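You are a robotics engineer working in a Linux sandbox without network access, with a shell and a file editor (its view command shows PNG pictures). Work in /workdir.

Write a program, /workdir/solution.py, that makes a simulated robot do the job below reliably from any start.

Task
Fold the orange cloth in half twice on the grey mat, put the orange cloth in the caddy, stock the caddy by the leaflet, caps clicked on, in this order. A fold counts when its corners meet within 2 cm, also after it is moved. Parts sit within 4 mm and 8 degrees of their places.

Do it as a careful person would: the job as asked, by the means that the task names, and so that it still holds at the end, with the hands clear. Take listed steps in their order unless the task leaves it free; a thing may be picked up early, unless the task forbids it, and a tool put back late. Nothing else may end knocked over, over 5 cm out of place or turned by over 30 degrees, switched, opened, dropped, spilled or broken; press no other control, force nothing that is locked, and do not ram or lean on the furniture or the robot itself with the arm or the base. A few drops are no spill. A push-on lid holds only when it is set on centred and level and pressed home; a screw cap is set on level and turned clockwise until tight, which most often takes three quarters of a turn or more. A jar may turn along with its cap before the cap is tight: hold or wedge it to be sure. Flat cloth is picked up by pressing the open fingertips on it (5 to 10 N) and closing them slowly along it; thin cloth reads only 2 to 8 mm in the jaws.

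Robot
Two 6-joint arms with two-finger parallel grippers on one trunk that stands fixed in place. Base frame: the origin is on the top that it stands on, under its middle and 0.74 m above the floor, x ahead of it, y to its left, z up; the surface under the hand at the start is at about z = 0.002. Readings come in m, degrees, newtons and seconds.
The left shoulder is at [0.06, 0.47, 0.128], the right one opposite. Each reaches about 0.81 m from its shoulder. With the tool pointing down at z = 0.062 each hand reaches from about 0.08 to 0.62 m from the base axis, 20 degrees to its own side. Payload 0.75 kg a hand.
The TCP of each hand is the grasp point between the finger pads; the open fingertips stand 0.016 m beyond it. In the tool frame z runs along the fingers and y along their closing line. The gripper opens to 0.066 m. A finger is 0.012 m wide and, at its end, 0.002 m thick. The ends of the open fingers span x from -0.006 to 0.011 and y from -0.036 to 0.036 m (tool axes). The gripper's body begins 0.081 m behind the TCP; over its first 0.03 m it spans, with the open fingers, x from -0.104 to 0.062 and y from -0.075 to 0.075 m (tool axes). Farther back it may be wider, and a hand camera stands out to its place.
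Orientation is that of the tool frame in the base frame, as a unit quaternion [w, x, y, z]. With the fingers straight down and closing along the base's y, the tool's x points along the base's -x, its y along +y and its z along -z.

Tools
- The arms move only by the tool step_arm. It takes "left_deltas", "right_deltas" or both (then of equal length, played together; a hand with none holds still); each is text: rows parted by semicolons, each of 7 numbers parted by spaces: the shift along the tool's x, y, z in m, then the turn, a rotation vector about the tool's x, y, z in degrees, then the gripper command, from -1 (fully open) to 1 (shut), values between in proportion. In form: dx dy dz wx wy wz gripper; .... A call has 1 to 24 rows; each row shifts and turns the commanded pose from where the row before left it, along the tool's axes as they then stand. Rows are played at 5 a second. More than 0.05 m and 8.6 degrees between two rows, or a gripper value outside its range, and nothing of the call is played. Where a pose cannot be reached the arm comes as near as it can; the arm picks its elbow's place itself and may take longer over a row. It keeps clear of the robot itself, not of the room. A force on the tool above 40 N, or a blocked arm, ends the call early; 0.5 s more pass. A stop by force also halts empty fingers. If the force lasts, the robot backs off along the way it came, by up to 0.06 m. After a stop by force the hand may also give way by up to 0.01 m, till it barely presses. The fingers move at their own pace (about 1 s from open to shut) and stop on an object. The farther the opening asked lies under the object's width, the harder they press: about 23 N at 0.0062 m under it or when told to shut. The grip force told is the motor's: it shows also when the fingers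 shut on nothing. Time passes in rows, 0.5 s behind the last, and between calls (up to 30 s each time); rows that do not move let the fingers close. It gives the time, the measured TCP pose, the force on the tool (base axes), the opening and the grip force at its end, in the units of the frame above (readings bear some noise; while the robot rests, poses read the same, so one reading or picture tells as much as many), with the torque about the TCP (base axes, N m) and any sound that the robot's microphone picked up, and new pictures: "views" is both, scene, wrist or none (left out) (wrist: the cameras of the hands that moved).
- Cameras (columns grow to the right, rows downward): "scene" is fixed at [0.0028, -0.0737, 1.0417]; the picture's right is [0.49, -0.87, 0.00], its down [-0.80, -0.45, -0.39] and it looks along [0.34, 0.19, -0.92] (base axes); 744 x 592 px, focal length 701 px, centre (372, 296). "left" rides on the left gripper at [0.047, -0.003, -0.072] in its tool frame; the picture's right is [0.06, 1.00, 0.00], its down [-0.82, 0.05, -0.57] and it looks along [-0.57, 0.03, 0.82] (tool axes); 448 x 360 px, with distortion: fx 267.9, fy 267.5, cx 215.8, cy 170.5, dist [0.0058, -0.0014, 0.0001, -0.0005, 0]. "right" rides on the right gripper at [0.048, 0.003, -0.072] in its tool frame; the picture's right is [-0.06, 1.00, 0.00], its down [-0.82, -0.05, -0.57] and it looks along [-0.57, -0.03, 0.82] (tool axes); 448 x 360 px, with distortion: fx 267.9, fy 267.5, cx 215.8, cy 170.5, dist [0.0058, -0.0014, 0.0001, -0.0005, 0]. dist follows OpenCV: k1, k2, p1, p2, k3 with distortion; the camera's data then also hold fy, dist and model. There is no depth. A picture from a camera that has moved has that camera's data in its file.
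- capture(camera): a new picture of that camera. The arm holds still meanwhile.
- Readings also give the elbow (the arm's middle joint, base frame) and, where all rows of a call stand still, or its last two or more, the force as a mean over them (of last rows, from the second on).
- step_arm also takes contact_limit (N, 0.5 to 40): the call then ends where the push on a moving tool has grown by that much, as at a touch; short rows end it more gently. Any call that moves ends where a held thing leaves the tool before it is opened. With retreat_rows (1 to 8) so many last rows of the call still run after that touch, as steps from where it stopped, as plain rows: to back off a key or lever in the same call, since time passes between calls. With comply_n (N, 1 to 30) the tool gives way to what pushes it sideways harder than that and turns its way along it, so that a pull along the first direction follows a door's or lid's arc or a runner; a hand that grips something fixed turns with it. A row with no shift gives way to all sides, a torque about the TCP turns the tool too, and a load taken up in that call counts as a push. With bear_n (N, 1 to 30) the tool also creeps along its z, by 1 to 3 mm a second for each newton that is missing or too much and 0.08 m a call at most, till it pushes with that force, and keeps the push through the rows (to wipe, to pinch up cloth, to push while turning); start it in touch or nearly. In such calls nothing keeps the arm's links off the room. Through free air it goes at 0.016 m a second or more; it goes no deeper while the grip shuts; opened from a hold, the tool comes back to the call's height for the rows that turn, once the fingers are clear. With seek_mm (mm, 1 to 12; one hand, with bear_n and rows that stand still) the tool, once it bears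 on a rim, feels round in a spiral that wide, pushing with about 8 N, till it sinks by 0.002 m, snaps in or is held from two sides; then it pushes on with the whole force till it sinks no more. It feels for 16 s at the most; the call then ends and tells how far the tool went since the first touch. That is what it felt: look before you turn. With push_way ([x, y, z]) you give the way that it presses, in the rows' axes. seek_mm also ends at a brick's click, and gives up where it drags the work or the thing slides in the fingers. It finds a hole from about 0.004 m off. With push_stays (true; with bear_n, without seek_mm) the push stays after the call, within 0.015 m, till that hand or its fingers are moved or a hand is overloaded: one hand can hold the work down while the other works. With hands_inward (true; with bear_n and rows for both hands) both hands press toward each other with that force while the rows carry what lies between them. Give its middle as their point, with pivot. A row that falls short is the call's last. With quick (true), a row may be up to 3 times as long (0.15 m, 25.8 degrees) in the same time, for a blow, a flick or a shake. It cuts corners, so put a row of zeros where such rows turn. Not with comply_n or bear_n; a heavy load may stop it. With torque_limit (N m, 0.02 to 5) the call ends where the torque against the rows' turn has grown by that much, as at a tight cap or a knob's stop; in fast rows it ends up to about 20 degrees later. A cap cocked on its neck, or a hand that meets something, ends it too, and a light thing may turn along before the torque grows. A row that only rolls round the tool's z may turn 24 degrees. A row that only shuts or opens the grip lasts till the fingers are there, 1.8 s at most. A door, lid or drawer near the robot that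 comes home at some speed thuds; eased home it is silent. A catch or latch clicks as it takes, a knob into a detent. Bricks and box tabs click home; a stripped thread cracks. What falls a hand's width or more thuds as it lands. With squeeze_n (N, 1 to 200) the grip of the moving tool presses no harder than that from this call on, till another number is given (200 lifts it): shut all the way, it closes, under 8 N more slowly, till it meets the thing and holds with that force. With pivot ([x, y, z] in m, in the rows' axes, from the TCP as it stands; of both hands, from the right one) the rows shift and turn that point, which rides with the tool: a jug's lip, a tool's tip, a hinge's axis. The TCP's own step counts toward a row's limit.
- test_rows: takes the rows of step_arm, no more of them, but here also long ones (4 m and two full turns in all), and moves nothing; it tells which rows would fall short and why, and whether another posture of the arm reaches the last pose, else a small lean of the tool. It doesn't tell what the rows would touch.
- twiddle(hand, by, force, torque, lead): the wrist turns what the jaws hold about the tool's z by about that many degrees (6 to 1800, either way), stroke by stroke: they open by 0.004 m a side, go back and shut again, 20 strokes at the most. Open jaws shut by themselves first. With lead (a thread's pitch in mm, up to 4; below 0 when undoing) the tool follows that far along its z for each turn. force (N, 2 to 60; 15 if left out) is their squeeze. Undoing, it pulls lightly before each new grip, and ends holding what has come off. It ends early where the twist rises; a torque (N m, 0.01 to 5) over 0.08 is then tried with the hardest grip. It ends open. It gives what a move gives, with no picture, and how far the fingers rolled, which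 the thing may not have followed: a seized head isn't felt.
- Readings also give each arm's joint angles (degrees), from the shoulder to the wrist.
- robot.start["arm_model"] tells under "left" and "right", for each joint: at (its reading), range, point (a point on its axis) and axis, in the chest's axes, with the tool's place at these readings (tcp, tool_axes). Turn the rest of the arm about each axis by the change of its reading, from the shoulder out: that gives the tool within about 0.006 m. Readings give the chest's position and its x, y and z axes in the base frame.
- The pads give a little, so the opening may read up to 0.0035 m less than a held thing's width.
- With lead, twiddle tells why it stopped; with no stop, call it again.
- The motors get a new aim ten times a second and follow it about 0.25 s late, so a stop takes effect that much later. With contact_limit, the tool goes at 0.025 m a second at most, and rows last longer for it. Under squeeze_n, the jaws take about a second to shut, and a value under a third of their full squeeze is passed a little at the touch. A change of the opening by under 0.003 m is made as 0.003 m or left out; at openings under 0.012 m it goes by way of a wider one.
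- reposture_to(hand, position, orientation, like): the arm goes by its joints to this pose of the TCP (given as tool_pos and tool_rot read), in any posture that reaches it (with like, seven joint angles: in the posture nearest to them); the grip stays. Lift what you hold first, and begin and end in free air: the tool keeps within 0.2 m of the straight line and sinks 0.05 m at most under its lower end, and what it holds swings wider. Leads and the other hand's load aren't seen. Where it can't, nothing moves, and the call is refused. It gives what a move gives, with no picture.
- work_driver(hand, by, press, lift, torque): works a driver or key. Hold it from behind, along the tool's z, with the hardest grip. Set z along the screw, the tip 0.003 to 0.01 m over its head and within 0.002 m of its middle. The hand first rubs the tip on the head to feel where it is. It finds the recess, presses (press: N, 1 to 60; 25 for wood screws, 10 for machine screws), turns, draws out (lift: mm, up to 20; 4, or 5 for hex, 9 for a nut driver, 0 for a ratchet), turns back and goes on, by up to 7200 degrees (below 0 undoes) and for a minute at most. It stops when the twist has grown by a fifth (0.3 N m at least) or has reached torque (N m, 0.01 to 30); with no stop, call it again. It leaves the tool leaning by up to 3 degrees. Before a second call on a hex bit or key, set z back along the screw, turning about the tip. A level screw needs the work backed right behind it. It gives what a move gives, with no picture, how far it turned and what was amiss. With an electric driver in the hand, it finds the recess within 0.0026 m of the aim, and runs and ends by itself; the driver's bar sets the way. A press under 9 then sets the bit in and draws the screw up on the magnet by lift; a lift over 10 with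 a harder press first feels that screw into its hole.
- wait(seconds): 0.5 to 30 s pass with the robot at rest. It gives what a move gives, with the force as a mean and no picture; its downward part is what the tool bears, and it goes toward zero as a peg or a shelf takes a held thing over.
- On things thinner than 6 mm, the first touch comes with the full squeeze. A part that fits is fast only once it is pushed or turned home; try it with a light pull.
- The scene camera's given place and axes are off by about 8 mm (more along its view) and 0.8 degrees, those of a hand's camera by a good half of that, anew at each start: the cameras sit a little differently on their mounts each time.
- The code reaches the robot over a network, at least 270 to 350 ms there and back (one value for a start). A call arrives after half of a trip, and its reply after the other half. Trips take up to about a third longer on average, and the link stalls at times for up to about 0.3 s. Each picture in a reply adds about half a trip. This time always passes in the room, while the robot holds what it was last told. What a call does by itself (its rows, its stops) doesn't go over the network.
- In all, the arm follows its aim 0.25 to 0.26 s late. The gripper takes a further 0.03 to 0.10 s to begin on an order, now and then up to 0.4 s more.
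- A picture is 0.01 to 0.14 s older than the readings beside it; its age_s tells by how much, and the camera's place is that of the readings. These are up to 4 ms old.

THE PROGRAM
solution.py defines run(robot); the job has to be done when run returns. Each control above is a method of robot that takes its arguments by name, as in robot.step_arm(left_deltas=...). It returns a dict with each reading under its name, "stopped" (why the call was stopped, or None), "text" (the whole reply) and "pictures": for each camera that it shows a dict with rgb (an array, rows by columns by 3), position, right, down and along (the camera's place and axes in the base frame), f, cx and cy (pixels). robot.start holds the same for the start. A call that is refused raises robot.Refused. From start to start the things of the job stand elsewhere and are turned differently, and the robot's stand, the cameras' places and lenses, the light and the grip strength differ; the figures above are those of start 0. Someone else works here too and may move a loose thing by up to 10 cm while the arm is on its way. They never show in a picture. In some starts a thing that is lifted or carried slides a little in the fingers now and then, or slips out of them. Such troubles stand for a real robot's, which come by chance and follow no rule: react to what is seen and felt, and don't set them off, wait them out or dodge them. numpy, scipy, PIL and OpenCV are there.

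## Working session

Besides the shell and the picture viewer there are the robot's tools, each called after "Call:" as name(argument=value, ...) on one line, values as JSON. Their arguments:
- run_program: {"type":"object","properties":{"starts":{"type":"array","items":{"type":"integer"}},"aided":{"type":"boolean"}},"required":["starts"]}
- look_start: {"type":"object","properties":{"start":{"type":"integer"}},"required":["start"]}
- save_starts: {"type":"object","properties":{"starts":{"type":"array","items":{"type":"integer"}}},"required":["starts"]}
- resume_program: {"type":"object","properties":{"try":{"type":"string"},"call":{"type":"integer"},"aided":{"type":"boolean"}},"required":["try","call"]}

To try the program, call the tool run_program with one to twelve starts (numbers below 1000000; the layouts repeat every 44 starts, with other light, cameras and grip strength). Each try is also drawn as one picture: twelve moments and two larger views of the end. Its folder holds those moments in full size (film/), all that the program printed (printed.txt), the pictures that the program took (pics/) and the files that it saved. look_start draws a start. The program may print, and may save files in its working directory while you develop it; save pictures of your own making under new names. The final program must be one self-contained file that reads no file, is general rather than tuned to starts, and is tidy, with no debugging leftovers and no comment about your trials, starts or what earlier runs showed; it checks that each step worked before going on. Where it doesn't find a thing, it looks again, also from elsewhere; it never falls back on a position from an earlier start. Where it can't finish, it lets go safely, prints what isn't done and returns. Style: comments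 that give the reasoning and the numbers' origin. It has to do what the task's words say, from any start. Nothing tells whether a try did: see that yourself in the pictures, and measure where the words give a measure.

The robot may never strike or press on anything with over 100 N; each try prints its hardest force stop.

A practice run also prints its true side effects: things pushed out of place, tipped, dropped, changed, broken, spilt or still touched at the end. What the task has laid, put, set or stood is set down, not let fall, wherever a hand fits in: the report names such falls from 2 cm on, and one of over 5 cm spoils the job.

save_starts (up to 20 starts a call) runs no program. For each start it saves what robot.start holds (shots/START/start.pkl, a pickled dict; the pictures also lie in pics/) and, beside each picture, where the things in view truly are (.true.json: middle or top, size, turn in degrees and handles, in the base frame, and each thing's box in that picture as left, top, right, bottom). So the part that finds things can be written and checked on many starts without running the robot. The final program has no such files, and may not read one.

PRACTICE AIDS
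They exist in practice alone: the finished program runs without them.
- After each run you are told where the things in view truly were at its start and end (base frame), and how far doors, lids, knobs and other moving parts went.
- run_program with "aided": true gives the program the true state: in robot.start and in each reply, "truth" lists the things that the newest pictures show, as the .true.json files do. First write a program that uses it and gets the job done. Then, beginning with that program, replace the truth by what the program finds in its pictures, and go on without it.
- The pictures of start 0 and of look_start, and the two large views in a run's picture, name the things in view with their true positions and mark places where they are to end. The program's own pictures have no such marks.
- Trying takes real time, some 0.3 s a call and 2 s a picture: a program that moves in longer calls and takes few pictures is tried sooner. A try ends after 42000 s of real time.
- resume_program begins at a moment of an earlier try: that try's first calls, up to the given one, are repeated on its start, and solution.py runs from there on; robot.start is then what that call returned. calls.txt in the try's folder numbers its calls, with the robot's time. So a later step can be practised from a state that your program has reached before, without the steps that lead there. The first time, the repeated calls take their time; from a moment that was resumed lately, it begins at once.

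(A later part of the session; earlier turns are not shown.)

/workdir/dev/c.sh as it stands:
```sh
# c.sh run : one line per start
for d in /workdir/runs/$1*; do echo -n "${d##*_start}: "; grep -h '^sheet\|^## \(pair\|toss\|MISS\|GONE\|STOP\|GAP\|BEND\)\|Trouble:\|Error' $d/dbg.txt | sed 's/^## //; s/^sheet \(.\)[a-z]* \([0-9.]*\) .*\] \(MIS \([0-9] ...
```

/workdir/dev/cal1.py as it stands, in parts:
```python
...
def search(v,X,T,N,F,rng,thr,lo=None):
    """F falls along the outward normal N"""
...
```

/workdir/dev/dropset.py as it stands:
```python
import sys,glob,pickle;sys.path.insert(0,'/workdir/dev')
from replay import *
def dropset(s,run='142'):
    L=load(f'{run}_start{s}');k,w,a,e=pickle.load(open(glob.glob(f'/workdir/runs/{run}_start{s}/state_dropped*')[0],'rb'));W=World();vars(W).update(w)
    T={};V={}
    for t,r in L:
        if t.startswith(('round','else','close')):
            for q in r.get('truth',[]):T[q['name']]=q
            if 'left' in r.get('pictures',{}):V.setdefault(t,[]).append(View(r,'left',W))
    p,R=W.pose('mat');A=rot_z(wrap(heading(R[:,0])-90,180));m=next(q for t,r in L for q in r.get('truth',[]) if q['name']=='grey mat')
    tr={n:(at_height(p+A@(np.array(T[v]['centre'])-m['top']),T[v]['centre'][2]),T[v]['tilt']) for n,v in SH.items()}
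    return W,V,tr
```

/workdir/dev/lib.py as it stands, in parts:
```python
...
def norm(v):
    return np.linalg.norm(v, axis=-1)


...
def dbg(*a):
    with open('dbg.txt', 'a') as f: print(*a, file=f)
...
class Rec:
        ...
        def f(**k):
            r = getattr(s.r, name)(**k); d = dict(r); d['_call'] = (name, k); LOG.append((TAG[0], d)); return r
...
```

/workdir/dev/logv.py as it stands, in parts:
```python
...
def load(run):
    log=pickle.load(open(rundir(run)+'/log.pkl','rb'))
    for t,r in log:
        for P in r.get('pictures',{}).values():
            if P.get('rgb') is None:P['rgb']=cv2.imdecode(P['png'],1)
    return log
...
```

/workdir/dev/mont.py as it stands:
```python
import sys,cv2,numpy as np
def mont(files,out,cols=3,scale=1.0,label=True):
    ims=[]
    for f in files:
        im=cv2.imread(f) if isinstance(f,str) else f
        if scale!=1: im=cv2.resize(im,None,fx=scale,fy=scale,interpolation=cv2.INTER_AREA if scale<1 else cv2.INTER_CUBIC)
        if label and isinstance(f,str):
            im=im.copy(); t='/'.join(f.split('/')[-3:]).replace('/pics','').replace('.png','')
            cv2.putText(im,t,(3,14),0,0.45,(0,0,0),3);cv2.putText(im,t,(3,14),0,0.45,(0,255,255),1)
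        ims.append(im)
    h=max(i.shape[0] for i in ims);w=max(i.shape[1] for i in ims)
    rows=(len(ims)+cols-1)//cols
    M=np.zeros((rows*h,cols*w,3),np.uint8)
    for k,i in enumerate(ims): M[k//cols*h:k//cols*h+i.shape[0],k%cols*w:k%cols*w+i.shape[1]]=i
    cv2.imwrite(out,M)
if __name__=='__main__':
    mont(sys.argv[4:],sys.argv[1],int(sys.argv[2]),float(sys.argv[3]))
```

```bash
cd /workdir && cat dev/hook.py | cut -c1-260; cat dev/sv.py
```

```text
# ---- dev only ----
import pickle, os, sys, time, traceback
np.set_printoptions(precision=4, suppress=True, linewidth=220)
LOG = []; TAG = ['']; OFF = [0]
def dbg(*a):
    with open('dbg.txt', 'a') as f: print(*a, file=f)
def dbg_tag(t): TAG[0] = t; dbg('##', t)
def dbg_img(name, im):
    os.makedirs('dbg', exist_ok=True); cv2.imwrite('dbg/%03d_%s.jpg' % (len(LOG) - 1, name), im)
def dbg_move(arms, tracks, options):
    r = arms.reply; LOG[-1][1]['_state'] = arms.world.state.copy()
    extra = [l for l in r['text'].split('\n') if not l.startswith(('left_', 'right_', 'chest', 'left joints', 'right joints', 'time_s', 'truth', 'stops so far'))]
    g=hands_gap({s:arms.pose(s) for s in SHOULDER})
    if g<.012:dbg('## GAP %.0f'%(g*1e3))
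    for s in tracks:
        dbg('%3d %4.0f' % (len(LOG) - 1, r['time_s']), s[0], 'n%d' % len(tracks[s]), np.round(arms.tip(s), 4), 'e', np.round(difference(arms.pose(s), arms.world.tool_pose(s, tracks[s][-1][0])), 1), 'F', r[s + '_contact_force'], 'op', r[s + '_opening'], r[s + '
def dbg_truth(name):
    for _, r in LOG[::-1]:
        for t in r.get('truth', []):
            if t['name'] == name: return t
class Rec:
    def __init__(s, robot):
        s.r = robot; s.start = robot.start; s.Refused = robot.Refused; LOG.append(('start', dict(robot.start)))
    def __getattr__(s, name):
        def f(**k):
            r = getattr(s.r, name)(**k); d = dict(r); d['_call'] = (name, k); LOG.append((TAG[0], d)); return r
        return f
def dbg_key(r): return tuple(np.round(np.r_[r['time_s'], r['left_tool_pos'], r['right_tool_pos']], 4).tolist())
def dbg_save(name, arms, **extra):
    """state for resuming at the present call"""
    a = {k: v for k, v in vars(arms).items() if k not in ('robot', 'world', 'reply')}
    pickle.dump((dbg_key(arms.reply), dict(vars(arms.world)), a, extra), open('state_%s_%d.pkl' % (name, OFF[0] + len(LOG) - 1), 'wb'))
    dbg('saved', name, OFF[0] + len(LOG) - 1, arms.reply['time_s'])
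def dbg_resume(robot):
    """arms, extra for a resumed try, or None"""
    import glob
    if robot.start['time_s'] == 0: return None
    key = np.array(dbg_key(robot.start)); best = None
    for f in glob.glob('/workdir/runs/*/state_*.pkl'):
        try: k, w, a, extra = pickle.load(open(f, 'rb'))
        except Exception: continue
        d = np.abs(np.array(k) - key) @ np.r_[0.001, np.ones(6)]
        if best is None or d < best[0]: best = d, f, w, a, extra
    d, f, w, a, extra = best; dbg('resumed', f, d); OFF[0] = int(f[:-4].split('_')[-1])
    world = World(); vars(world).update(w); arms = Arms(robot, world); vars(arms).update({k: v for k, v in a.items() if k not in ('told', 'lead')})
    return arms, extra
def dbg_begin(robot):
    got = dbg_resume(robot)
    if got: return got[0]
    arms = Arms(robot, World()); survey(arms); w = arms.world
    for s in SHOULDER: dbg(s, np.round(w.arm(s), 1))
    for t, n in (('mat', 'grey mat'), ('caddy', 'teal cleaning caddy')): dbg(t, w.pose(t)[0], heading(w.pose(t)[1][:, 0]), dbg_truth(n))
    dbg_save('survey', arms); return arms
def dev_run(robot, main):
    try: main(Rec(robot))
    except Exception: dbg(traceback.format_exc()); print(traceback.format_exc().split("\n")[-2][-120:])
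    finally:
        for _, r in LOG:
            if 'pictures' in r: r['pictures'] = {c: {**P, 'rgb': None, 'png': cv2.imencode('.png', P['rgb'])[1]} for c, P in r['pictures'].items()}
        pickle.dump(LOG, open('log.pkl', 'wb'))
LIKE = []
def dbg_like(*a): LIKE.append(a)
SH=dict(zip(['bottle','blower','tube','pot','blue cap','black cap','lid'],['white spray bottle','red air blower','yellow swab tube','green putty pot','blue bottle cap','black tube cap','green pot lid']))
def dbg_name(): return os.getcwd().split('/')[-1].replace('start','')
def dbg_part(v,poses,tag):
    if not LOG:return
    im=cv2.resize(np.ascontiguousarray(v.rgb[...,::-1]),None,fx=2,fy=2,interpolation=cv2.INTER_CUBIC)
    P=[PARTS[n].outline(v,p)[0] for n,p in poses]+[v.world.point('caddy',e.at) for e in(CADDY_EDGES,RIM_EDGES)];P=np.vstack(P)
    for p in v.pixels(P)[v.depth(P)>.02]:cv2.circle(im,tuple(np.clip((p+.5)*2-.5,-1e4,1e4).round().astype(int).tolist()),2,(255,0,255),-1)
    cv2.putText(im,dbg_name()+' %d '%(len(LOG)-1)+tag,(3,40),0,1.4,(0,255,255),3);dbg_img('P_'+tag.replace(' ',''),im)
def dbg_lost(arms,name,load):
    dbg('## LOST',name,'held' if load else 'pick',arms.reply['stopped'])
    if 'truth' in LOG[0][1]:arms.robot.capture(camera='scene');dbg(dbg_truth(SH[name]))
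def dbg_result(arms,room,name):
    if 'truth' not in LOG[0][1]:return
    arms.robot.capture(camera='left');t=dbg_truth(SH[name]);c=dbg_truth('teal cleaning caddy');own=(np.array(t['centre'])-c['centre'])@rot_z(c['yaw'])
    dbg('## RESULT',name,((np.r_[own[:2],t['foot_top_z'][0]]-room.stocked[name])*1e3).round(1),t['tilt'],'caddy',c['centre'][:2],c['yaw'])
def dbg_held(arms,load,own=None):
    v=arms.view('left');dbg_part(v,[(load.name,load.pose(v.tool))],'held '+load.name)
    if 'truth' not in LOG[0][1]:return
    t=dbg_truth(SH[load.name]);c=dbg_truth('teal cleaning caddy');f=load.pose(arms.pose('left'))[0]
    tp=arms.world.point('caddy',(at_height(np.array(t['centre'])-c['centre'],0))@rot_z(c['yaw']))
    d=(at_height(tp,t['foot_top_z'][0])-f)@arms.pose('left')[1]
    dbg('true',(d*1e3).round(1),t['tilt'],'' if own is None else ('off',((tp-arms.world.point('caddy',own))@arms.pose('left')[1]*1e3)[:2].round(1).tolist()))
def dbg_at(arms,load,aim,f=''):
    dbg("at",f,((load.pose(arms.pose(HAND))[0]-aim)@arms.pose(HAND)[1]*[1e3,1e3,-1e3]).round(1),arms.reply["left_contact_force"][2],(arms.reply["stopped"] or "")[:12],arms.snaps)
HEMS=[]
def dbg_hem(e,d):HEMS.append((e,d))
VIEWS=[[]];CORN=[None]
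def dbg_views(v):VIEWS[0]=v
def dbg_shift(arms):
    t=dbg_truth('grey mat');p,R=arms.world.pose('mat');A=rot_z(wrap(heading(R[:,0])-90,180))
    return lambda q:at_height(p+A@(np.array(q)-t['top']),q[2])
def dbg_corners(arms):
    t=dbg_truth('orange cloth')
    if not t:return np.zeros((0,3))
    f=dbg_shift(arms);c=CORN[0]=np.array([f(q) for q in t['own_corners']])
    dbg('cloth',(c*1e3).round().astype(int).tolist(),t['lies_open'],t['top_z'],'sides',(norm(c-np.roll(c,1,0))*1e3).round().astype(int),'diag',(norm(c[:2]-c[2:])*1e3).round().astype(int))
    return c
def dbg_pair(d,corners,way=0):
    c=CORN[0];f=lambda p:'?' if c is None else (lambda d:str(d.argmin()) if d.min()<.012 else '%d~'%d.argmin() if d.min()<.03 else 'x')(norm(c[:,:2]-p[:2]))
    dbg('## pair','%d%s'%(d,'b' if way<0 else 'f'),'-'.join(f(v[0]) for v in corners.values()))
def dbg_plan(x):dbg('plan',[{s[0]:np.round(np.r_[st[s][0][:2]*1e3,wrap(st[s][1][0]),st[s][1][1:]]).astype(int).tolist() for s in st} if st else None for st in x])
def dbg_look(arms,sh,folds,way=None):
    tag=['heap' if len([1 for t,_ in LOG if t])==0 else 'laid','strip','packet','tray'][folds];dbg_tag(tag);c=dbg_corners(arms)
    sides,gaps=sh.shape([0,FOLD_WAY,FOLD_WAY,FOLD_WAY][folds]);m=''
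    if len(c) and folds:
        D=norm(c[:,None]-c);m='MIS %d'%(1e3*(np.sort(D,1)[:,1].max() if folds==1 else D.max()))
    dbg('sheet %s %.3f'%(tag,sh.area),(sides*1e3).round().astype(int).tolist(),(gaps*1e3).round().astype(int).tolist(),m,'unseen',sh.unseen,'fur',sh.furrows())
    dbg_sheet(sh,c,tag,.19 if folds<2 else .12);dbg_save(tag,arms)
def dbg_sheet(sh,c,tag,half=.19):
    cell=half/300;u=np.arange(half,-half,-cell)[:600];m=sh.middle;X,Y=np.meshgrid(m[0]+u,m[1]+u,indexing='ij');P=np.stack([X,Y,X*0+.004],-1)
    acc=np.zeros((600,600,3));n=np.zeros((600,600,1))
    for v in VIEWS[0]:
        px=v.pixels(P).astype(np.float32);im=cv2.remap(np.ascontiguousarray(v.rgb[...,::-1]),px[...,0],px[...,1],cv2.INTER_CUBIC);s=v.sees(P)[...,None];acc+=im*s;n+=s
    im=(acc/np.maximum(n,1)).astype(np.uint8);f=lambda p:(int((m[1]+half-p[1])/cell),int((m[0]+half-p[0])/cell))
    for k,p in enumerate(c):cv2.circle(im,f(p),4,(0,255,0),2);cv2.putText(im,str(k),f(p),0,1,(255,255,255),2)
    cv2.putText(im,dbg_name()+' '+tag,(3,40),0,1.4,(0,255,255),3);dbg_img('S_'+tag,im)

FILM=[0]
def dbg_leg(arms,k):
    if not FILM[0]:return
    r=arms.robot.capture(camera='scene');P=r['pictures']['scene'];t=dbg_truth('orange cloth');c=np.array(t['own_corners']);D=norm(c[:,None]-c)
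    m=np.array(t['centre'])-P['position'];u=int(P['cx']+P['f']*(m@P['right'])/(m@P['along']));v=int(P['cy']+P['f']*(m@P['down'])/(m@P['along']))
    im=np.pad(P['rgb'][...,::-1],((200,200),(200,200),(0,0)))[v+90:v+310,u+90:u+310];im=cv2.resize(np.ascontiguousarray(im),(600,600),interpolation=cv2.INTER_CUBIC)
    cv2.putText(im,'leg%d %d'%(k,D.max()*1e3),(3,40),0,1.4,(0,255,255),3);dbg_img('S_leg',im);dbg('leg',k,(c*1e3).round().astype(int).tolist(),[(arms.tip(s)*1e3).round().astype(int).tolist() for s in SHOULDER])
def variant(V):
    """next variant of a batch of resumes"""
    try:k=int(open('/workdir/dev/count').read())
    except Exception:k=0
    open('/workdir/dev/count','w').write(str(k+1));dbg('pinch variant',V[k%len(V)]);return V[k%len(V)]

def dbg_snap(arms,name,side='right'):
    im=cv2.resize(np.ascontiguousarray(arms.view(side).rgb[0:300,70:370,::-1]),(600,600),interpolation=cv2.INTER_CUBIC);cv2.putText(im,dbg_name()+' '+name,(3,40),0,1.4,(0,255,255),3);dbg_img('T_'+name.replace(' ',''),im)
REL={}
def dbg_rel(arms,tag,inward=None):
    """corners as upper 1, lower 1, lower 2, upper 2: outward, along, up"""
    if 'truth' not in LOG[0][1]:return
    arms.robot.capture(camera='scene');c=np.array(dbg_truth('orange cloth')['own_corners'])
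    if inward is not None:REL['u']=-toward(inward)
    u=REL['u'];v=np.cross(UP,u)
    if tag=='start':
        a=[k for k in range(4) if c[k]@v>c.mean(0)@v];pairs=[(k,[j for j in((k+1)%4,(k-1)%4) if j not in a][0]) for k in a];pairs.sort(key=lambda p:-c[list(p),2].sum()-.3*(c[list(p)]@u).sum())
        REL['k']=[pairs[0][0],pairs[1][0],pairs[1][1],pairs[0][1]]
    c=c[REL['k']]
    if inward is not None:REL['o']=c[1:3].mean(0)
    o=REL['o'];dbg('rel',tag,(np.c_[(c-o)@u,(c-o)@v,c[:,2]]*1e3).round().astype(int).tolist())
def dbg_ends(arms,points,ways,tag):
    for p,way in zip(points,ways):
        R=tool_rot(way,0);cam=at_height(p,.13)-toward(way)*.045;pose=cam-R@[.047,0,-.072],R;arms.jaws['right']=FULL_OPENING
        if reachable('right',*pose):
            travel(arms,{'right':pose},look=True);dbg_snap(arms,tag);LOG[-1][1]['_end']=(tag,p,way)

def dbg_second(st,page):
    f=lambda R:'%d/%d'%(np.degrees(np.arcsin(R[0,2])),np.degrees(np.arcsin(R[1,2])))
    dbg('theta',st and [int(wrap(a)) for a in st['left'][1]],page and ' '.join(f(R) for _,R in page['left'])+' R '+f(page['right'][-1][1]))

MORE=[0]
def dbg_more(arms,tag,side='right'):
    if MORE[0]:
        if tag in('wall','o40','up'):dbg_rel(arms,tag)
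        dbg_snap(arms,'m'+tag,side)
        if tag in('low','o40','up'):dbg_snap(arms,'m'+tag+'r','right')
def dbg_trail(arms):
    if not MORE[0]:return
    arms.robot.capture(camera='scene');c=np.array(dbg_truth('orange cloth')['own_corners']);d=arms.tip('left')-c.mean(0);h=heading(d)
    c=c[REL['k']] if REL else c;f=(c[:2].mean(0)-c[2:].mean(0))@rot_z(h)
    dbg('pinch h%d m%d f%d,%d'%(h,1e3*norm(c[:,None]-c).max(),f[0]*1e3,f[1]*1e3))

"""sv.py 'runglob,runglob' pattern cols scale : montage of saved debug images"""
import sys,glob;sys.path.insert(0,'/workdir/dev')
from mont import mont
fs=[f for r in sys.argv[1].split(',') for d in sorted(glob.glob('/workdir/runs/'+r)) for f in sorted(set(g for p in sys.argv[2].split(',') for g in glob.glob(d+'/dbg/*'+p+'*.jpg')))]
mont(fs,'/workdir/dev/v/a.png',int(sys.argv[3]),float(sys.argv[4]),False);print(len(fs))
```

```bash
cd /workdir && python dev/sv.py '157*64,157*108' S_strip,S_packet,S_tray,T_edges,T_low 7 .42; for n in 138 139 140 141 142 143 144 145 146 147 148 149 151 152; do ls -d runs/${n}_* >/dev/null 2>&1 && { echo "-- $n"; bash dev/c.sh $n 2>/dev/null | sed 's/\(l[0-9.]* \)//g; s/P[0-9]*[fb] [0-9x~?-]* //g' | cut -c1-150; }; done
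```

```text
15
-- 138
48: 
-- 139
11: 
-- 140
48: 
-- 141
50: 
-- 142
104: 
88: 
91: 
93: 
96: 
99: 
-- 143
88: 
93: 
96: 
99: 
-- 144
104: 
93: 
-- 145
100: MISS [0.0, 0.0027] toss right 
101: GONE s.527(10) 
102: s.531(8) p.248(29) STOP the cloth does not lie as it should toss right 
105: GAP -1 GAP -2 GAP -3 MISS [0.0006, 0.0] s.534(19) p.267(168) t.268(19) 
143: s.537(6) p.270(16) 
89: s.532(14) p.264(8) t.258(9) 
90: s.525(11) p.265(13) t.264(18) 
92: s.528(6) p.269(12) t.256(12) 
94: GONE GONE toss right GONE toss right GONE toss right GONE toss right GONE toss right GONE toss right GONE toss right GONE toss right GONE toss rig
95: s.541(9) p.278(15) 
97: s.530(10) 
98: s.532(15) 
-- 147
100: s.527(16) p.270(15) t.257(15) 
101: s.530(6) p.266(13) t.259(11) 
102: s.530(12) p.267(10) t.263(16) 
105: BEND right [64.5, 55.4, 0.0, 3.7, 0.1, 125.7, 64.4] [ 64.546 BEND right [57.1, 35.4, 0.0, 38.8, 6.7, 110.0, 50.8] [ 56.94 GONE s.522(16) p.275(16
143: s.535(11) p.272(13) t.269(14) 
94: s.526(22) p.260(33) t.257(14) 
-- 148
105: BEND right 3.7 BEND right 3.7 BEND right 71.1 s.540(34) STOP the cloth does not lie as it should toss right STOP stopped in row 7 (right hand): t
90: s.525(10) p.263(15) t.259(15) STOP the cloth does not lie as it should <run_path>.Trouble: the cloth does not lie as it should <run_path>.Trouble:
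97: s.533(10) p.267(15) t.262(15) STOP the cloth does not lie as it should <run_path>.Trouble: the cloth does not lie as it should <run_path>.Trouble:
98: s.526(10) p.274(11) t.261(12) STOP the cloth does not lie as it should <run_path>.Trouble: the cloth does not lie as it should <run_path>.Trouble:
-- 149
105: BEND right 2.1 BEND right 3.1 
-- 151
105: BEND right 3.7 BEND right 90.5 
-- 152
97: toss left GONE toss left MISS [0.0] toss left GAP 6 GAP -5 GAP -1 GAP -17 STOP None GAP -17 GAP -24 s.531(17) p.266(16) t.260(17) 
```

View /workdir/dev/v/a.png

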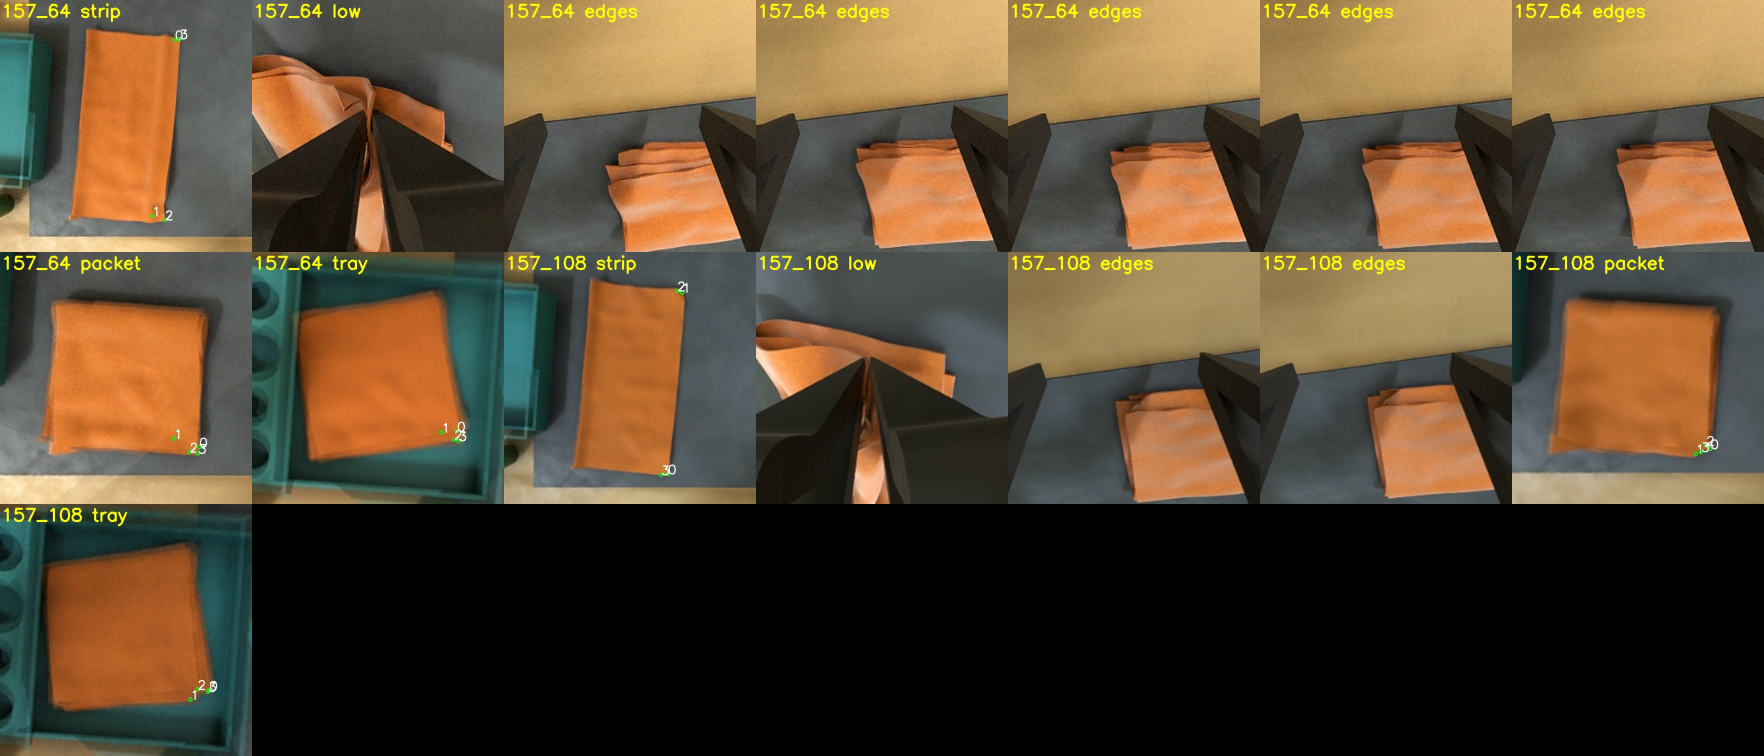

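```bash
cd /workdir && cat > dev/t23.py <<'EOF'
"""signed layer offsets in the logs"""
import glob,re,sys,ast,numpy as np
rows=[]
for d in sorted(glob.glob('/workdir/runs/*'),key=lambda d:int(d.split('/')[-1].split('_')[0])):
    n=int(d.split('/')[-1].split('_')[0])
    if n<int(sys.argv[1]):continue
    try:L=open(d+'/dbg.txt').read().split('\n')
    except Exception:continue
    cur=None
    for l in L:
        if l.startswith('sheet strip'):st=l
        if l.startswith('rel start'):cur={'n':d.split('/')[-1].replace('start',''),'s':np.array(ast.literal_eval(l[10:]))};rows.append(cur)
        elif cur and l.startswith(('rel laid','rel patted','rel stroked')):cur['p']=np.array(ast.literal_eval(l[l.index('['):]))
        elif cur and l.startswith('sheet packet'):cur['mp']=re.search(r'MIS (\d+)',l).group(1)
        elif cur and l.startswith('sheet tray'):cur['mt']=re.search(r'MIS (\d+)',l).group(1)
F=[];N=[];P=[]
for r in rows:
    s=r['s'];f=s[0]-s[1];n=s[3]-s[2];F.append(f);N.append(n)
    p=r.get('p');t=''
    if p is not None:t=(p[[0,1,3]]-p[2]).tolist();P.append(p[[0,1,3]]-p[2])
    print(r['n'],'far',f[:2].tolist(),'near',n[:2].tolist(),t,r.get('mp'),r.get('mt'))
print(np.median(F,0),np.std(F,0).round(1),np.median(N,0),np.std(N,0).round(1));print(np.median(P,0),np.std(P,0).round(1))
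EOF
python dev/t23.py 115 | tail -70
```

```text
128_1 far [8, -10] near [0, -5] [[3, 9, 3], [6, 10, 6], [0, -4, 3]] 17 12
128_10 far [0, -9] near [6, -4] [[0, -3, 3], [8, -2, 5], [5, -2, 1]] 9 11
128_2 far [-2, -17] near [3, -9] [[-2, -4, 9], [10, -5, 14], [6, -11, 3]] 15 15
128_5 far [5, 4] near [-4, 8] [[-8, -8, 2], [-4, 6, 4], [-2, 10, 2]] 15 18
128_0 far [7, -9] near [2, -1] [[6, -14, 0], [11, -4, 4], [2, 2, 0]] 13 None
128_0 far [2, 1] near [-1, 3] [[5, 18, 1], [5, 18, 5], [0, 3, 2]] 25 None
128_0 far [6, 1] near [-12, 21] [[-1, -1, 5], [-8, -1, 11], [-4, -6, 8]] 13 17
128_14 far [4, -7] near [3, -4] [[-14, 45, 9], [1, 4, 6], [2, 0, 4]] 50 40
128_8 far [8, -4] near [-1, -4] [[1, 3, 8], [7, 9, 8], [-1, -2, 2]] 17 15
128_11 far [3, -1] near [-2, 4] [[5, 1, 1], [4, 7, 9], [-1, 3, 2]] 14 14
128_6 far [9, 3] near [2, 3] [[6, -9, 2], [7, 0, 12], [0, 2, 3]] 16 16
128_16 far [4, 2] near [4, 4] [[7, 4, 4], [6, 7, 6], [3, 4, 2]] 14 11
128_17 far [5, 2] near [-1, 5] [[1, 4, 5], [6, 11, 6], [0, 4, 3]] 15 15
128_3 far [7, -7] near [2, 0] [[-4, -8, 9], [5, -3, 10], [2, -1, 1]] 11 15
129_14 far [4, -7] near [4, -4]  None None
130_6 far [9, 3] near [3, 3]  None None
131_14 far [5, -7] near [3, -4] [[-6, 8, 9], [0, 9, 22], [1, -1, 4]] 23 29
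132_6 far [9, 3] near [3, 3] [[3, -9, 5], [1, 3, 15], [2, 2, 4]] 15 16
133_14 far [5, -7] near [3, -4] [[2, 1, 9], [3, -2, 12], [2, -2, 3]] 12 None
134_6 far [9, 3] near [2, 3] [[3, 45, 21], [0, 55, 14], [3, 2, 6]] 56 None
135_6 far [9, 3] near [3, 3] [[2, 46, 9], [-67, 127, 14], [-1, 1, 6]] 144 None
136_6 far [9, 3] near [3, 3] [[-4, -7, 10], [0, 4, 14], [-1, -7, 6]] 14 None
137_47 far [-8, 10] near [0, 6] [[2, 3, 6], [1, 11, 5], [0, 6, -2]] 12 13
137_45 far [12, -7] near [1, -7] [[-1, -7, 2], [-1, -4, 5], [1, -5, 2]] 7 10
137_59 far [9, -4] near [-3, -2] [[3, 6, 3], [1, 2, 3], [-2, -2, 2]] 10 4
137_44 far [5, 0] near [1, 6] [[9, 2, 4], [4, 6, 5], [2, 5, 1]] 9 11
137_58 far [3, -1] near [7, -3] [[17, -2, 7], [17, 0, 11], [-1, -17, 0]] 27 None
137_58 far [5, -4] near [9, -10] [[11, -6, 9], [12, -7, 14], [9, -9, 5]] 19 None
137_58 far [-4, -8] near [2, 1] [[4, 15, -1], [17, 10, -1], [0, 1, 2]] 19 None
137_58 far [14, 14] near [3, 3]  None None
137_58 far [5, -1] near [0, 9] [[14, -5, 10], [11, 5, 12], [-2, 0, 5]] 17 None
137_50 far [3, 2] near [0, 1] [[6, 4, 7], [4, 3, 9], [-1, 0, 2]] 10 None
137_50 far [10, -14] near [5, 0] [[-4, 14, 4], [0, -4, 13], [3, 2, 6]] 20 23
137_51 far [10, 1] near [-1, 12] [[6, 5, 3], [5, 9, 6], [-6, 12, 0]] 13 None
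137_52 far [14, 8] near [-3, 4] [[5, -2, 2], [-6, 0, 10], [-3, 1, 2]] 13 15
137_55 far [13, 7] near [-3, 7] [[5, 6, 7], [-1, 13, 8], [-1, 4, 5]] 15 17
137_49 far [6, 11] near [4, 8] [[3, -7, 1], [5, 8, 4], [5, 8, 2]] 14 17
137_46 far [9, -3] near [2, -2] [[-1, -3, 8], [3, 1, 8], [-2, -1, 1]] 8 9
145_105 far [19, -6] near [0, -8] [[-4, -11, 9], [-93, 132, 16], [0, -8, 1]] 168 19
145_95 far [8, 3] near [5, 7] [[7, -2, 1], [11, 9, 7], [3, 5, 3]] 15 None
145_101 far [8, 4] near [0, 4] [[-2, 5, 4], [-1, 14, 7], [0, 3, 2]] None None
145_89 far [11, -6] near [0, -2] [[0, 1, 3], [-1, 2, 8], [-2, -3, 1]] 8 9
145_92 far [4, 1] near [-2, 4] [[-7, 2, 10], [-4, 3, 10], [-1, 2, 4]] 12 12
145_102 far [4, -6] near [6, -2] [[-4, 24, 16], [-8, 13, 20], [5, -1, 3]] 29 None
145_97 far [9, -6] near [-7, -1] [[3, 10, 5], [3, 17, 12], [-6, 0, 2]] None None
145_90 far [1, -11] near [3, -3] [[-8, 3, 8], [3, 0, 13], [1, -4, 2]] 13 18
145_98 far [4, -15] near [0, -2]  None None
145_143 far [6, 0] near [-2, 5] [[11, 6, 10], [10, 5, 12], [-1, 0, 2]] 16 None
147_100 far [12, 11] near [3, 3] [[8, 2, 4], [4, 13, 6], [3, 2, 0]] 15 15
147_102 far [3, -5] near [6, 1] [[2, -3, 10], [4, 2, 10], [4, 3, 5]] 10 16
147_105 far [6, -12] near [-8, -13] [[0, -6, 9], [1, -6, 11], [-8, -13, 0]] 16 15
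147_101 far [4, 0] near [1, 5] [[4, 6, 4], [8, 10, 4], [2, 4, 1]] 13 11
147_143 far [6, -1] near [-2, 3] [[7, 2, 4], [8, 4, 10], [-2, 2, 2]] 13 14
147_94 far [9, 9] near [23, 2] [[28, -2, 2], [31, 9, 7], [23, -2, -2]] 33 14
148_98 far [1, -7] near [-2, -1] [[2, -2, 3], [9, 1, 7], [-1, 0, 2]] 11 12
148_105 far [-9, 15] near [11, 17] [[11, 1, 11], [6, 0, 4], [14, 16, 7]] 22 27
148_105 far [-8, 5] near [-9, 10] [[11, 6, 12], [4, -5, 5], [-10, 13, 3]] 23 21
148_97 far [1, -10] near [-1, -4] [[-8, 2, 8], [1, -4, 15], [-2, -5, 1]] 15 15
148_90 far [10, -3] near [-3, -1] [[-2, -5, 4], [1, 0, 15], [-3, 0, 0]] 15 15
152_97 far [4, -17] near [-4, -2] [[-8, 3, 9], [-5, -4, 15], [-2, -7, 3]] 16 17
157_67 far [5, -2] near [1, -2] [[0, -1, 9], [4, 4, 14], [1, -3, 2]] 14 16
157_58 far [0, -10] near [3, 0] [[-3, 14, 7], [9, 2, 9], [1, 1, 4]] 17 16
157_64 far [7, 2] near [19, -4] [[24, -12, 2], [25, -6, 11], [16, -12, 1]] 27 20
157_108 far [7, -1] near [10, 2] [[-5, -2, 10], [4, 6, 9], [8, 4, 1]] 17 21
[ 6.  -2.5  2. ] [4.8 6.8 3.4] [2. 0. 3.] [5.  5.6 3.6]
[[1. 1. 6.]
 [4. 4. 9.]
 [1. 0. 2.]] [[ 7.5 11.4  3.9]
 [15.  21.6  4.1]
 [ 4.7  5.5  1.9]]
```

```bash
cd /workdir && cat > dev/t24.py <<'EOF'
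"""layer offsets on the mat and in the tray: out (over the hems), out (over the ends), up; layers bottom to top"""
import glob,re,sys,ast,pickle,itertools,numpy as np
A=[];B=[]
def cloth(L,i):
    for _,r in L[i::-1]:
        for t in r.get('truth',[]):
            if t['name']=='orange cloth':return t
def own(t):
    c=np.array(t['own_corners']);d=c.mean(0)-t['centre'];h=np.arctan2(d[1],d[0])
    u=np.array([np.cos(h+np.pi/4),np.sin(h+np.pi/4),0]);v=np.array([np.cos(h-np.pi/4),np.sin(h-np.pi/4),0])
    return np.c_[c@u,c@v,c[:,2]]*1e3
for d in sorted(glob.glob('/workdir/runs/*'),key=lambda d:int(d.split('/')[-1].split('_')[0])):
    n=int(d.split('/')[-1].split('_')[0])
    if n<int(sys.argv[1]):continue
    try:T=open(d+'/dbg.txt').read()
    except Exception:continue
    if 'sheet tray' not in T or 'rel laid' not in T:continue
    try:L=pickle.load(open(d+'/log.pkl','rb'))
    except Exception:continue
    off=0;m=re.search(r'resumed \S+_(\d+)\.pkl',T)
    if m:off=int(m.group(1))
    rel=None
    for l in T.split('\n'):
        if l.startswith(('rel laid','rel patted','rel stroked')):rel=np.array(ast.literal_eval(l[l.index('['):]))*[1,-1,1]
        elif l.startswith('saved packet') and rel is not None:
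            a=own(cloth(L,int(l.split()[2])-off));r=rel[[2,3,0,1]]
            k=min(([(s+w*j)%4 for j in range(4)] for s in range(4) for w in(1,-1)),key=lambda k:np.abs(a[k]-a.mean(0)-r+r.mean(0)).sum())
        elif l.startswith('saved tray') and rel is not None:
            b=own(cloth(L,int(l.split()[2])-off));f=lambda x:(x[k]-x[k][0])[1:].round().astype(int);D=lambda x:int(np.linalg.norm(x[:,None]-x,axis=-1).max())
            if D(a)<30:A.append(f(a));B.append(f(b))
            print('%-8s'%d.split('/')[-1].replace('start',''),D(a),D(b),str(f(a).tolist()).replace(' ',''),'->',str(f(b).tolist()).replace(' ',''))
A=np.array(A);B=np.array(B)
for X in(A,B,B-A):print(np.median(X,0).tolist(),np.std(X,0).round(1).tolist())
EOF
python dev/t24.py 125
```

```text
128_1    17 12 [[-1,4,3],[2,-8,3],[5,-12,6]] -> [[-2,4,2],[-1,-5,3],[0,-8,6]]
128_10   9 11 [[5,2,1],[0,1,3],[8,-2,5]] -> [[-1,4,2],[-8,8,2],[-4,5,7]]
128_2    15 15 [[5,11,3],[-2,3,7],[10,4,10]] -> [[2,9,9],[-12,3,9],[-2,4,14]]
128_5    15 18 [[-4,-10,2],[-9,5,2],[-5,-11,4]] -> [[-2,-6,3],[-11,10,3],[-5,-7,5]]
128_0    13 17 [[-4,6,9],[1,-3,4],[-9,-4,9]] -> [[-12,1,10],[-11,9,11],[-11,-2,14]]
128_14   50 40 [[2,0,4],[-11,-49,8],[-1,-9,6]] -> [[0,2,6],[-11,-35,10],[-8,5,6]]
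128_8    17 15 [[-1,2,1],[1,-6,8],[6,-12,8]] -> [[-2,3,1],[-2,-2,9],[2,-10,9]]
128_11   14 14 [[-1,-4,2],[5,-4,2],[3,-11,9]] -> [[-2,-2,2],[-4,-1,2],[-4,-9,10]]
128_6    16 16 [[1,-1,3],[6,5,5],[6,-5,14]] -> [[0,-1,3],[6,12,2],[9,4,13]]
128_16   14 11 [[4,-4,2],[8,-4,4],[5,-11,7]] -> [[1,-1,2],[0,0,5],[2,-8,8]]
128_17   15 15 [[-1,-4,2],[1,-5,4],[4,-13,7]] -> [[-1,-3,4],[0,-2,5],[5,-12,8]]
128_3    11 15 [[1,1,2],[-6,4,9],[4,1,10]] -> [[0,2,2],[-7,10,9],[1,7,11]]
131_14   23 29 [[1,1,4],[-5,-8,9],[1,-9,22]] -> [[-1,3,6],[-17,-1,13],[-13,-5,26]]
132_6    15 16 [[2,-2,4],[4,9,5],[1,-3,15]] -> [[0,-2,5],[0,8,6],[1,-2,16]]
137_47   12 13 [[0,-6,-2],[2,-3,6],[2,-11,5]] -> [[2,-5,-1],[-3,6,7],[-2,4,5]]
137_45   7 10 [[0,5,2],[-2,7,2],[-2,4,5]] -> [[-3,4,2],[-6,8,2],[-6,2,8]]
137_59   10 4 [[-2,2,2],[4,-6,3],[2,-2,3]] -> [[-2,2,1],[2,1,3],[0,3,3]]
137_44   9 11 [[3,-4,1],[9,-2,4],[5,-5,5]] -> [[0,-1,2],[5,0,5],[6,-9,5]]
137_50   20 23 [[3,-1,6],[-3,-14,4],[0,4,13]] -> [[0,0,8],[-6,-12,7],[-5,2,23]]
137_52   13 15 [[-3,-1,2],[4,2,2],[-6,-1,10]] -> [[-2,-1,4],[2,10,1],[-4,-1,11]]
137_55   15 17 [[0,-4,5],[6,-5,7],[-1,-13,8]] -> [[0,-3,7],[3,-5,9],[0,-15,9]]
137_49   14 17 [[4,-7,2],[3,7,1],[4,-7,4]] -> [[2,-4,3],[-3,12,2],[3,-5,5]]
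137_46   8 9 [[-2,1,1],[-1,3,8],[3,0,8]] -> [[0,3,2],[-6,3,6],[-3,-2,6]]
147_100  15 15 [[3,-2,0],[8,-3,4],[4,-13,6]] -> [[0,0,2],[1,0,6],[-1,-14,7]]
147_102  10 16 [[5,-2,5],[2,3,10],[4,-1,10]] -> [[0,-2,5],[-9,11,8],[-7,8,9]]
147_105  16 15 [[-8,13,0],[0,6,9],[1,6,11]] -> [[-11,11,1],[-5,4,10],[-4,2,11]]
147_101  13 11 [[2,-4,1],[5,-6,4],[8,-10,4]] -> [[-1,0,2],[0,-1,4],[5,-8,6]]
147_143  13 14 [[-1,-2,2],[8,-1,4],[9,-4,10]] -> [[-1,0,2],[5,0,5],[6,-5,12]]
147_94   33 14 [[23,1,-2],[28,0,2],[31,-10,7]] -> [[2,1,2],[2,1,6],[7,-10,8]]
148_98   11 12 [[-1,0,2],[2,2,3],[9,0,7]] -> [[-6,1,2],[-7,10,2],[-5,8,7]]
148_105  22 27 [[14,-16,7],[11,-1,11],[6,0,4]] -> [[21,-17,7],[5,-3,10],[2,0,3]]
148_105  23 21 [[-9,-13,3],[11,-5,12],[4,5,5]] -> [[-8,-13,2],[3,-1,12],[1,6,7]]
148_97   15 15 [[-2,5,1],[-7,-2,8],[1,4,15]] -> [[-1,5,2],[-12,-4,8],[-2,3,12]]
148_90   15 15 [[-3,0,0],[-2,5,4],[1,0,15]] -> [[-3,1,1],[-3,5,5],[-3,-1,15]]
152_97   16 17 [[-2,7,3],[-8,-3,9],[-4,5,15]] -> [[-5,6,3],[-14,-5,9],[-9,3,15]]
157_67   14 16 [[1,3,2],[0,1,9],[4,-3,14]] -> [[-1,2,2],[-3,1,9],[-3,-8,14]]
157_58   17 16 [[1,-1,4],[-2,-15,7],[9,-2,9]] -> [[-1,1,6],[-12,-10,7],[-3,3,10]]
157_64   27 20 [[16,12,1],[24,12,2],[25,6,11]] -> [[11,9,4],[15,10,6],[15,1,14]]
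157_108  17 21 [[9,-4,1],[-5,2,10],[4,-6,9]] -> [[1,-1,1],[-18,6,9],[-10,-3,8]]
[[0.0, -1.0, 2.0], [2.0, -1.0, 4.0], [4.0, -3.0, 9.0]] [[4.8, 6.0, 2.0], [6.2, 5.9, 3.0], [5.5, 6.1, 4.2]]
[[-1.0, 0.0, 2.0], [-3.0, 1.0, 6.0], [-2.0, -1.0, 9.0]] [[5.2, 5.2, 2.4], [7.0, 6.2, 3.2], [5.5, 6.2, 4.9]]
[[-2.0, 1.0, 1.0], [-5.0, 3.0, 0.0], [-4.0, 1.0, 1.0]] [[2.9, 1.9, 1.3], [3.5, 3.6, 1.8], [4.6, 4.3, 2.2]]
```

```bash
cd /workdir && cat > /tmp/p.py <<'EOF'
s=open('dev/t24.py').read()
s=s.replace("        elif l.startswith('saved tray') and rel is not None:","        elif l.startswith('plan') and 'None' not in l:pl=l\n        elif l.startswith('saved tray') and rel is not None:")
s=s.replace("""str(f(a).tolist()).replace(' ',''),'->',str(f(b).tolist()).replace(' ',''))""","""str((f(b)-f(a))[:,:2].tolist()).replace(' ',''),' '.join(','.join(map(str,p['l'][:2]+[p['l'][2]%360]+p['l'][3:][:2*(i==0)])) for i,p in enumerate(ast.literal_eval(pl[5:])) if i in(0,1,2,3,6)))""")
open('dev/t25.py','w').write(s)
EOF
python /tmp/p.py; python dev/t25.py 125 | head -39 | sort -t, -k3 | awk '{print}' | python -c "
import sys,ast
L=[l.split() for l in sys.stdin]
for l in sorted(L,key=lambda l:sum(x[0] for x in ast.literal_eval(l[3])[1:])):print(*l)"
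```

```text
147_94 33 14 [[-21,0],[-26,1],[-24,0]] 330,27,312,0,-9 322,19,312 365,93,321 405,151,323 482,268,326
157_108 17 21 [[-8,3],[-13,4],[-14,3]] 340,-16,288,10,-9 331,-24,288 294,29,322 338,84,311 424,195,302
131_14 23 29 [[-2,2],[-12,7],[-14,4]] 333,-75,314,15,-9 324,-83,314 308,-4,342 353,50,332 441,159,325
148_98 11 12 [[-5,1],[-9,8],[-14,8]] 335,22,314,0,-9 327,14,314 372,97,323 412,154,324 490,271,326
128_2 15 15 [[-3,-2],[-10,0],[-12,0]] 333,5,311,-10,-9 324,-3,311 343,46,321 383,104,323 462,220,325
157_58 17 16 [[-2,2],[-10,5],[-12,5]] 334,-72,315,15,-9 325,-80,315 308,-4,343 352,50,333 441,159,325
147_102 10 16 [[-5,0],[-11,8],[-11,9]] 336,-77,311,20,-9 327,-85,311 307,-4,342 352,49,333 441,158,325
128_10 9 11 [[-6,2],[-8,7],[-12,7]] 338,26,314,0,-9 329,17,314 372,97,323 411,155,324 489,272,326
157_64 27 20 [[-5,-3],[-9,-2],[-10,-5]] 341,-24,288,10,-9 332,-32,288 295,29,324 338,84,312 424,195,303
128_11 14 14 [[-1,2],[-9,3],[-7,2]] 333,18,311,0,-9 324,10,311 364,95,324 404,152,325 482,269,326
128_0 13 17 [[-8,-5],[-12,12],[-2,2]] 339,-12,308,5,-9 330,-20,308 366,47,319 405,105,322 482,222,325
147_100 15 15 [[-3,2],[-7,3],[-5,-1]] 333,20,311,0,-9 324,12,311 364,100,325 403,158,325 480,276,326
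137_46 8 9 [[2,2],[-5,0],[-6,-2]] 333,4,310,-5,-9 324,-4,310 342,47,321 382,104,323 461,221,325
152_97 16 17 [[-3,-1],[-6,-2],[-5,-2]] 339,21,309,0,-9 330,14,309 367,94,323 406,152,324 483,270,326
148_105 23 21 [[1,0],[-8,4],[-3,1]] 310,24,313,0,-9 301,16,313 374,148,326 414,205,326 493,321,326
128_16 14 11 [[-3,3],[-8,4],[-3,3]] 334,-17,312,5,-9 325,-25,312 366,45,321 406,103,323 483,220,325
157_67 14 16 [[-2,-1],[-3,0],[-7,-5]] 338,-20,312,10,-9 329,-28,312 372,44,321 412,101,323 490,218,325
147_105 16 15 [[-3,-2],[-5,-2],[-5,-4]] 305,22,312,0,-9 296,14,312 374,147,325 415,204,325 494,319,325
148_105 22 27 [[7,-1],[-6,-2],[-4,0]] 311,29,316,0,-9 302,20,316 374,147,326 414,205,326 494,320,326
137_47 12 13 [[2,1],[-5,9],[-4,15]] 335,25,314,0,-9 327,17,314 374,94,322 414,151,323 492,268,325
137_50 20 23 [[-3,1],[-3,2],[-5,-2]] 328,24,311,0,-9 319,16,311 364,94,321 403,152,323 481,269,325
128_1 17 12 [[-1,0],[-3,3],[-5,4]] 343,24,313,0,-9 334,16,313 343,147,342 384,203,334 466,317,327
137_45 7 10 [[-3,-1],[-4,1],[-4,-2]] 337,23,313,0,-9 328,15,313 343,146,340 385,202,333 468,316,327
148_97 15 15 [[1,0],[-5,-2],[-3,-1]] 336,23,311,0,-9 327,15,311 367,94,323 406,152,324 483,270,326
147_101 13 11 [[-3,4],[-5,5],[-3,2]] 343,19,313,0,-9 334,11,313 369,97,326 408,156,326 484,273,327
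128_8 17 15 [[-1,1],[-3,4],[-4,2]] 340,18,314,0,-9 331,10,314 368,148,335 408,206,331 485,323,328
137_49 14 17 [[-2,3],[-6,5],[-1,2]] 335,-20,310,5,-9 326,-27,310 372,42,318 412,99,321 490,216,325
128_14 50 40 [[-2,2],[0,14],[-7,14]] 332,-72,315,15,-9 324,-80,315 308,-4,342 353,50,332 441,159,325
147_143 13 14 [[0,2],[-3,1],[-3,-1]] 329,15,313,0,-9 320,7,313 364,94,324 404,152,325 481,269,326
148_90 15 15 [[0,1],[-1,0],[-4,-1]] 329,5,311,-5,-9 320,-3,311 342,46,320 383,104,322 461,220,325
128_3 11 15 [[-1,1],[-1,6],[-3,6]] 334,22,313,0,-9 325,14,313 374,94,321 414,151,323 492,268,325
137_59 10 4 [[0,0],[-2,7],[-2,5]] 330,25,314,0,-9 322,17,314 373,145,331 413,203,328 490,320,327
132_6 15 16 [[-2,0],[-4,-1],[0,1]] 329,20,311,0,-9 320,12,311 366,93,321 405,150,323 483,267,325
137_44 9 11 [[-3,3],[-4,2],[1,-4]] 332,-12,311,5,-9 323,-20,311 365,47,319 404,105,322 481,222,325
128_5 15 18 [[2,4],[-2,5],[0,4]] 339,-16,311,5,-9 330,-24,311 372,42,319 412,100,322 491,216,325
137_55 15 17 [[0,1],[-3,0],[1,-2]] 333,18,311,0,-9 324,10,311 365,94,324 405,152,325 482,269,326
128_17 15 15 [[0,1],[-1,3],[1,1]] 343,19,312,0,-9 334,11,312 373,146,334 413,203,330 491,320,327
137_52 13 15 [[1,0],[-2,8],[2,0]] 328,20,310,0,-9 319,12,310 368,149,331 407,207,329 484,324,327
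128_6 16 16 [[-1,0],[0,7],[3,9]] 329,25,313,0,-9 320,17,313 365,93,321 405,151,323 483,267,325
```

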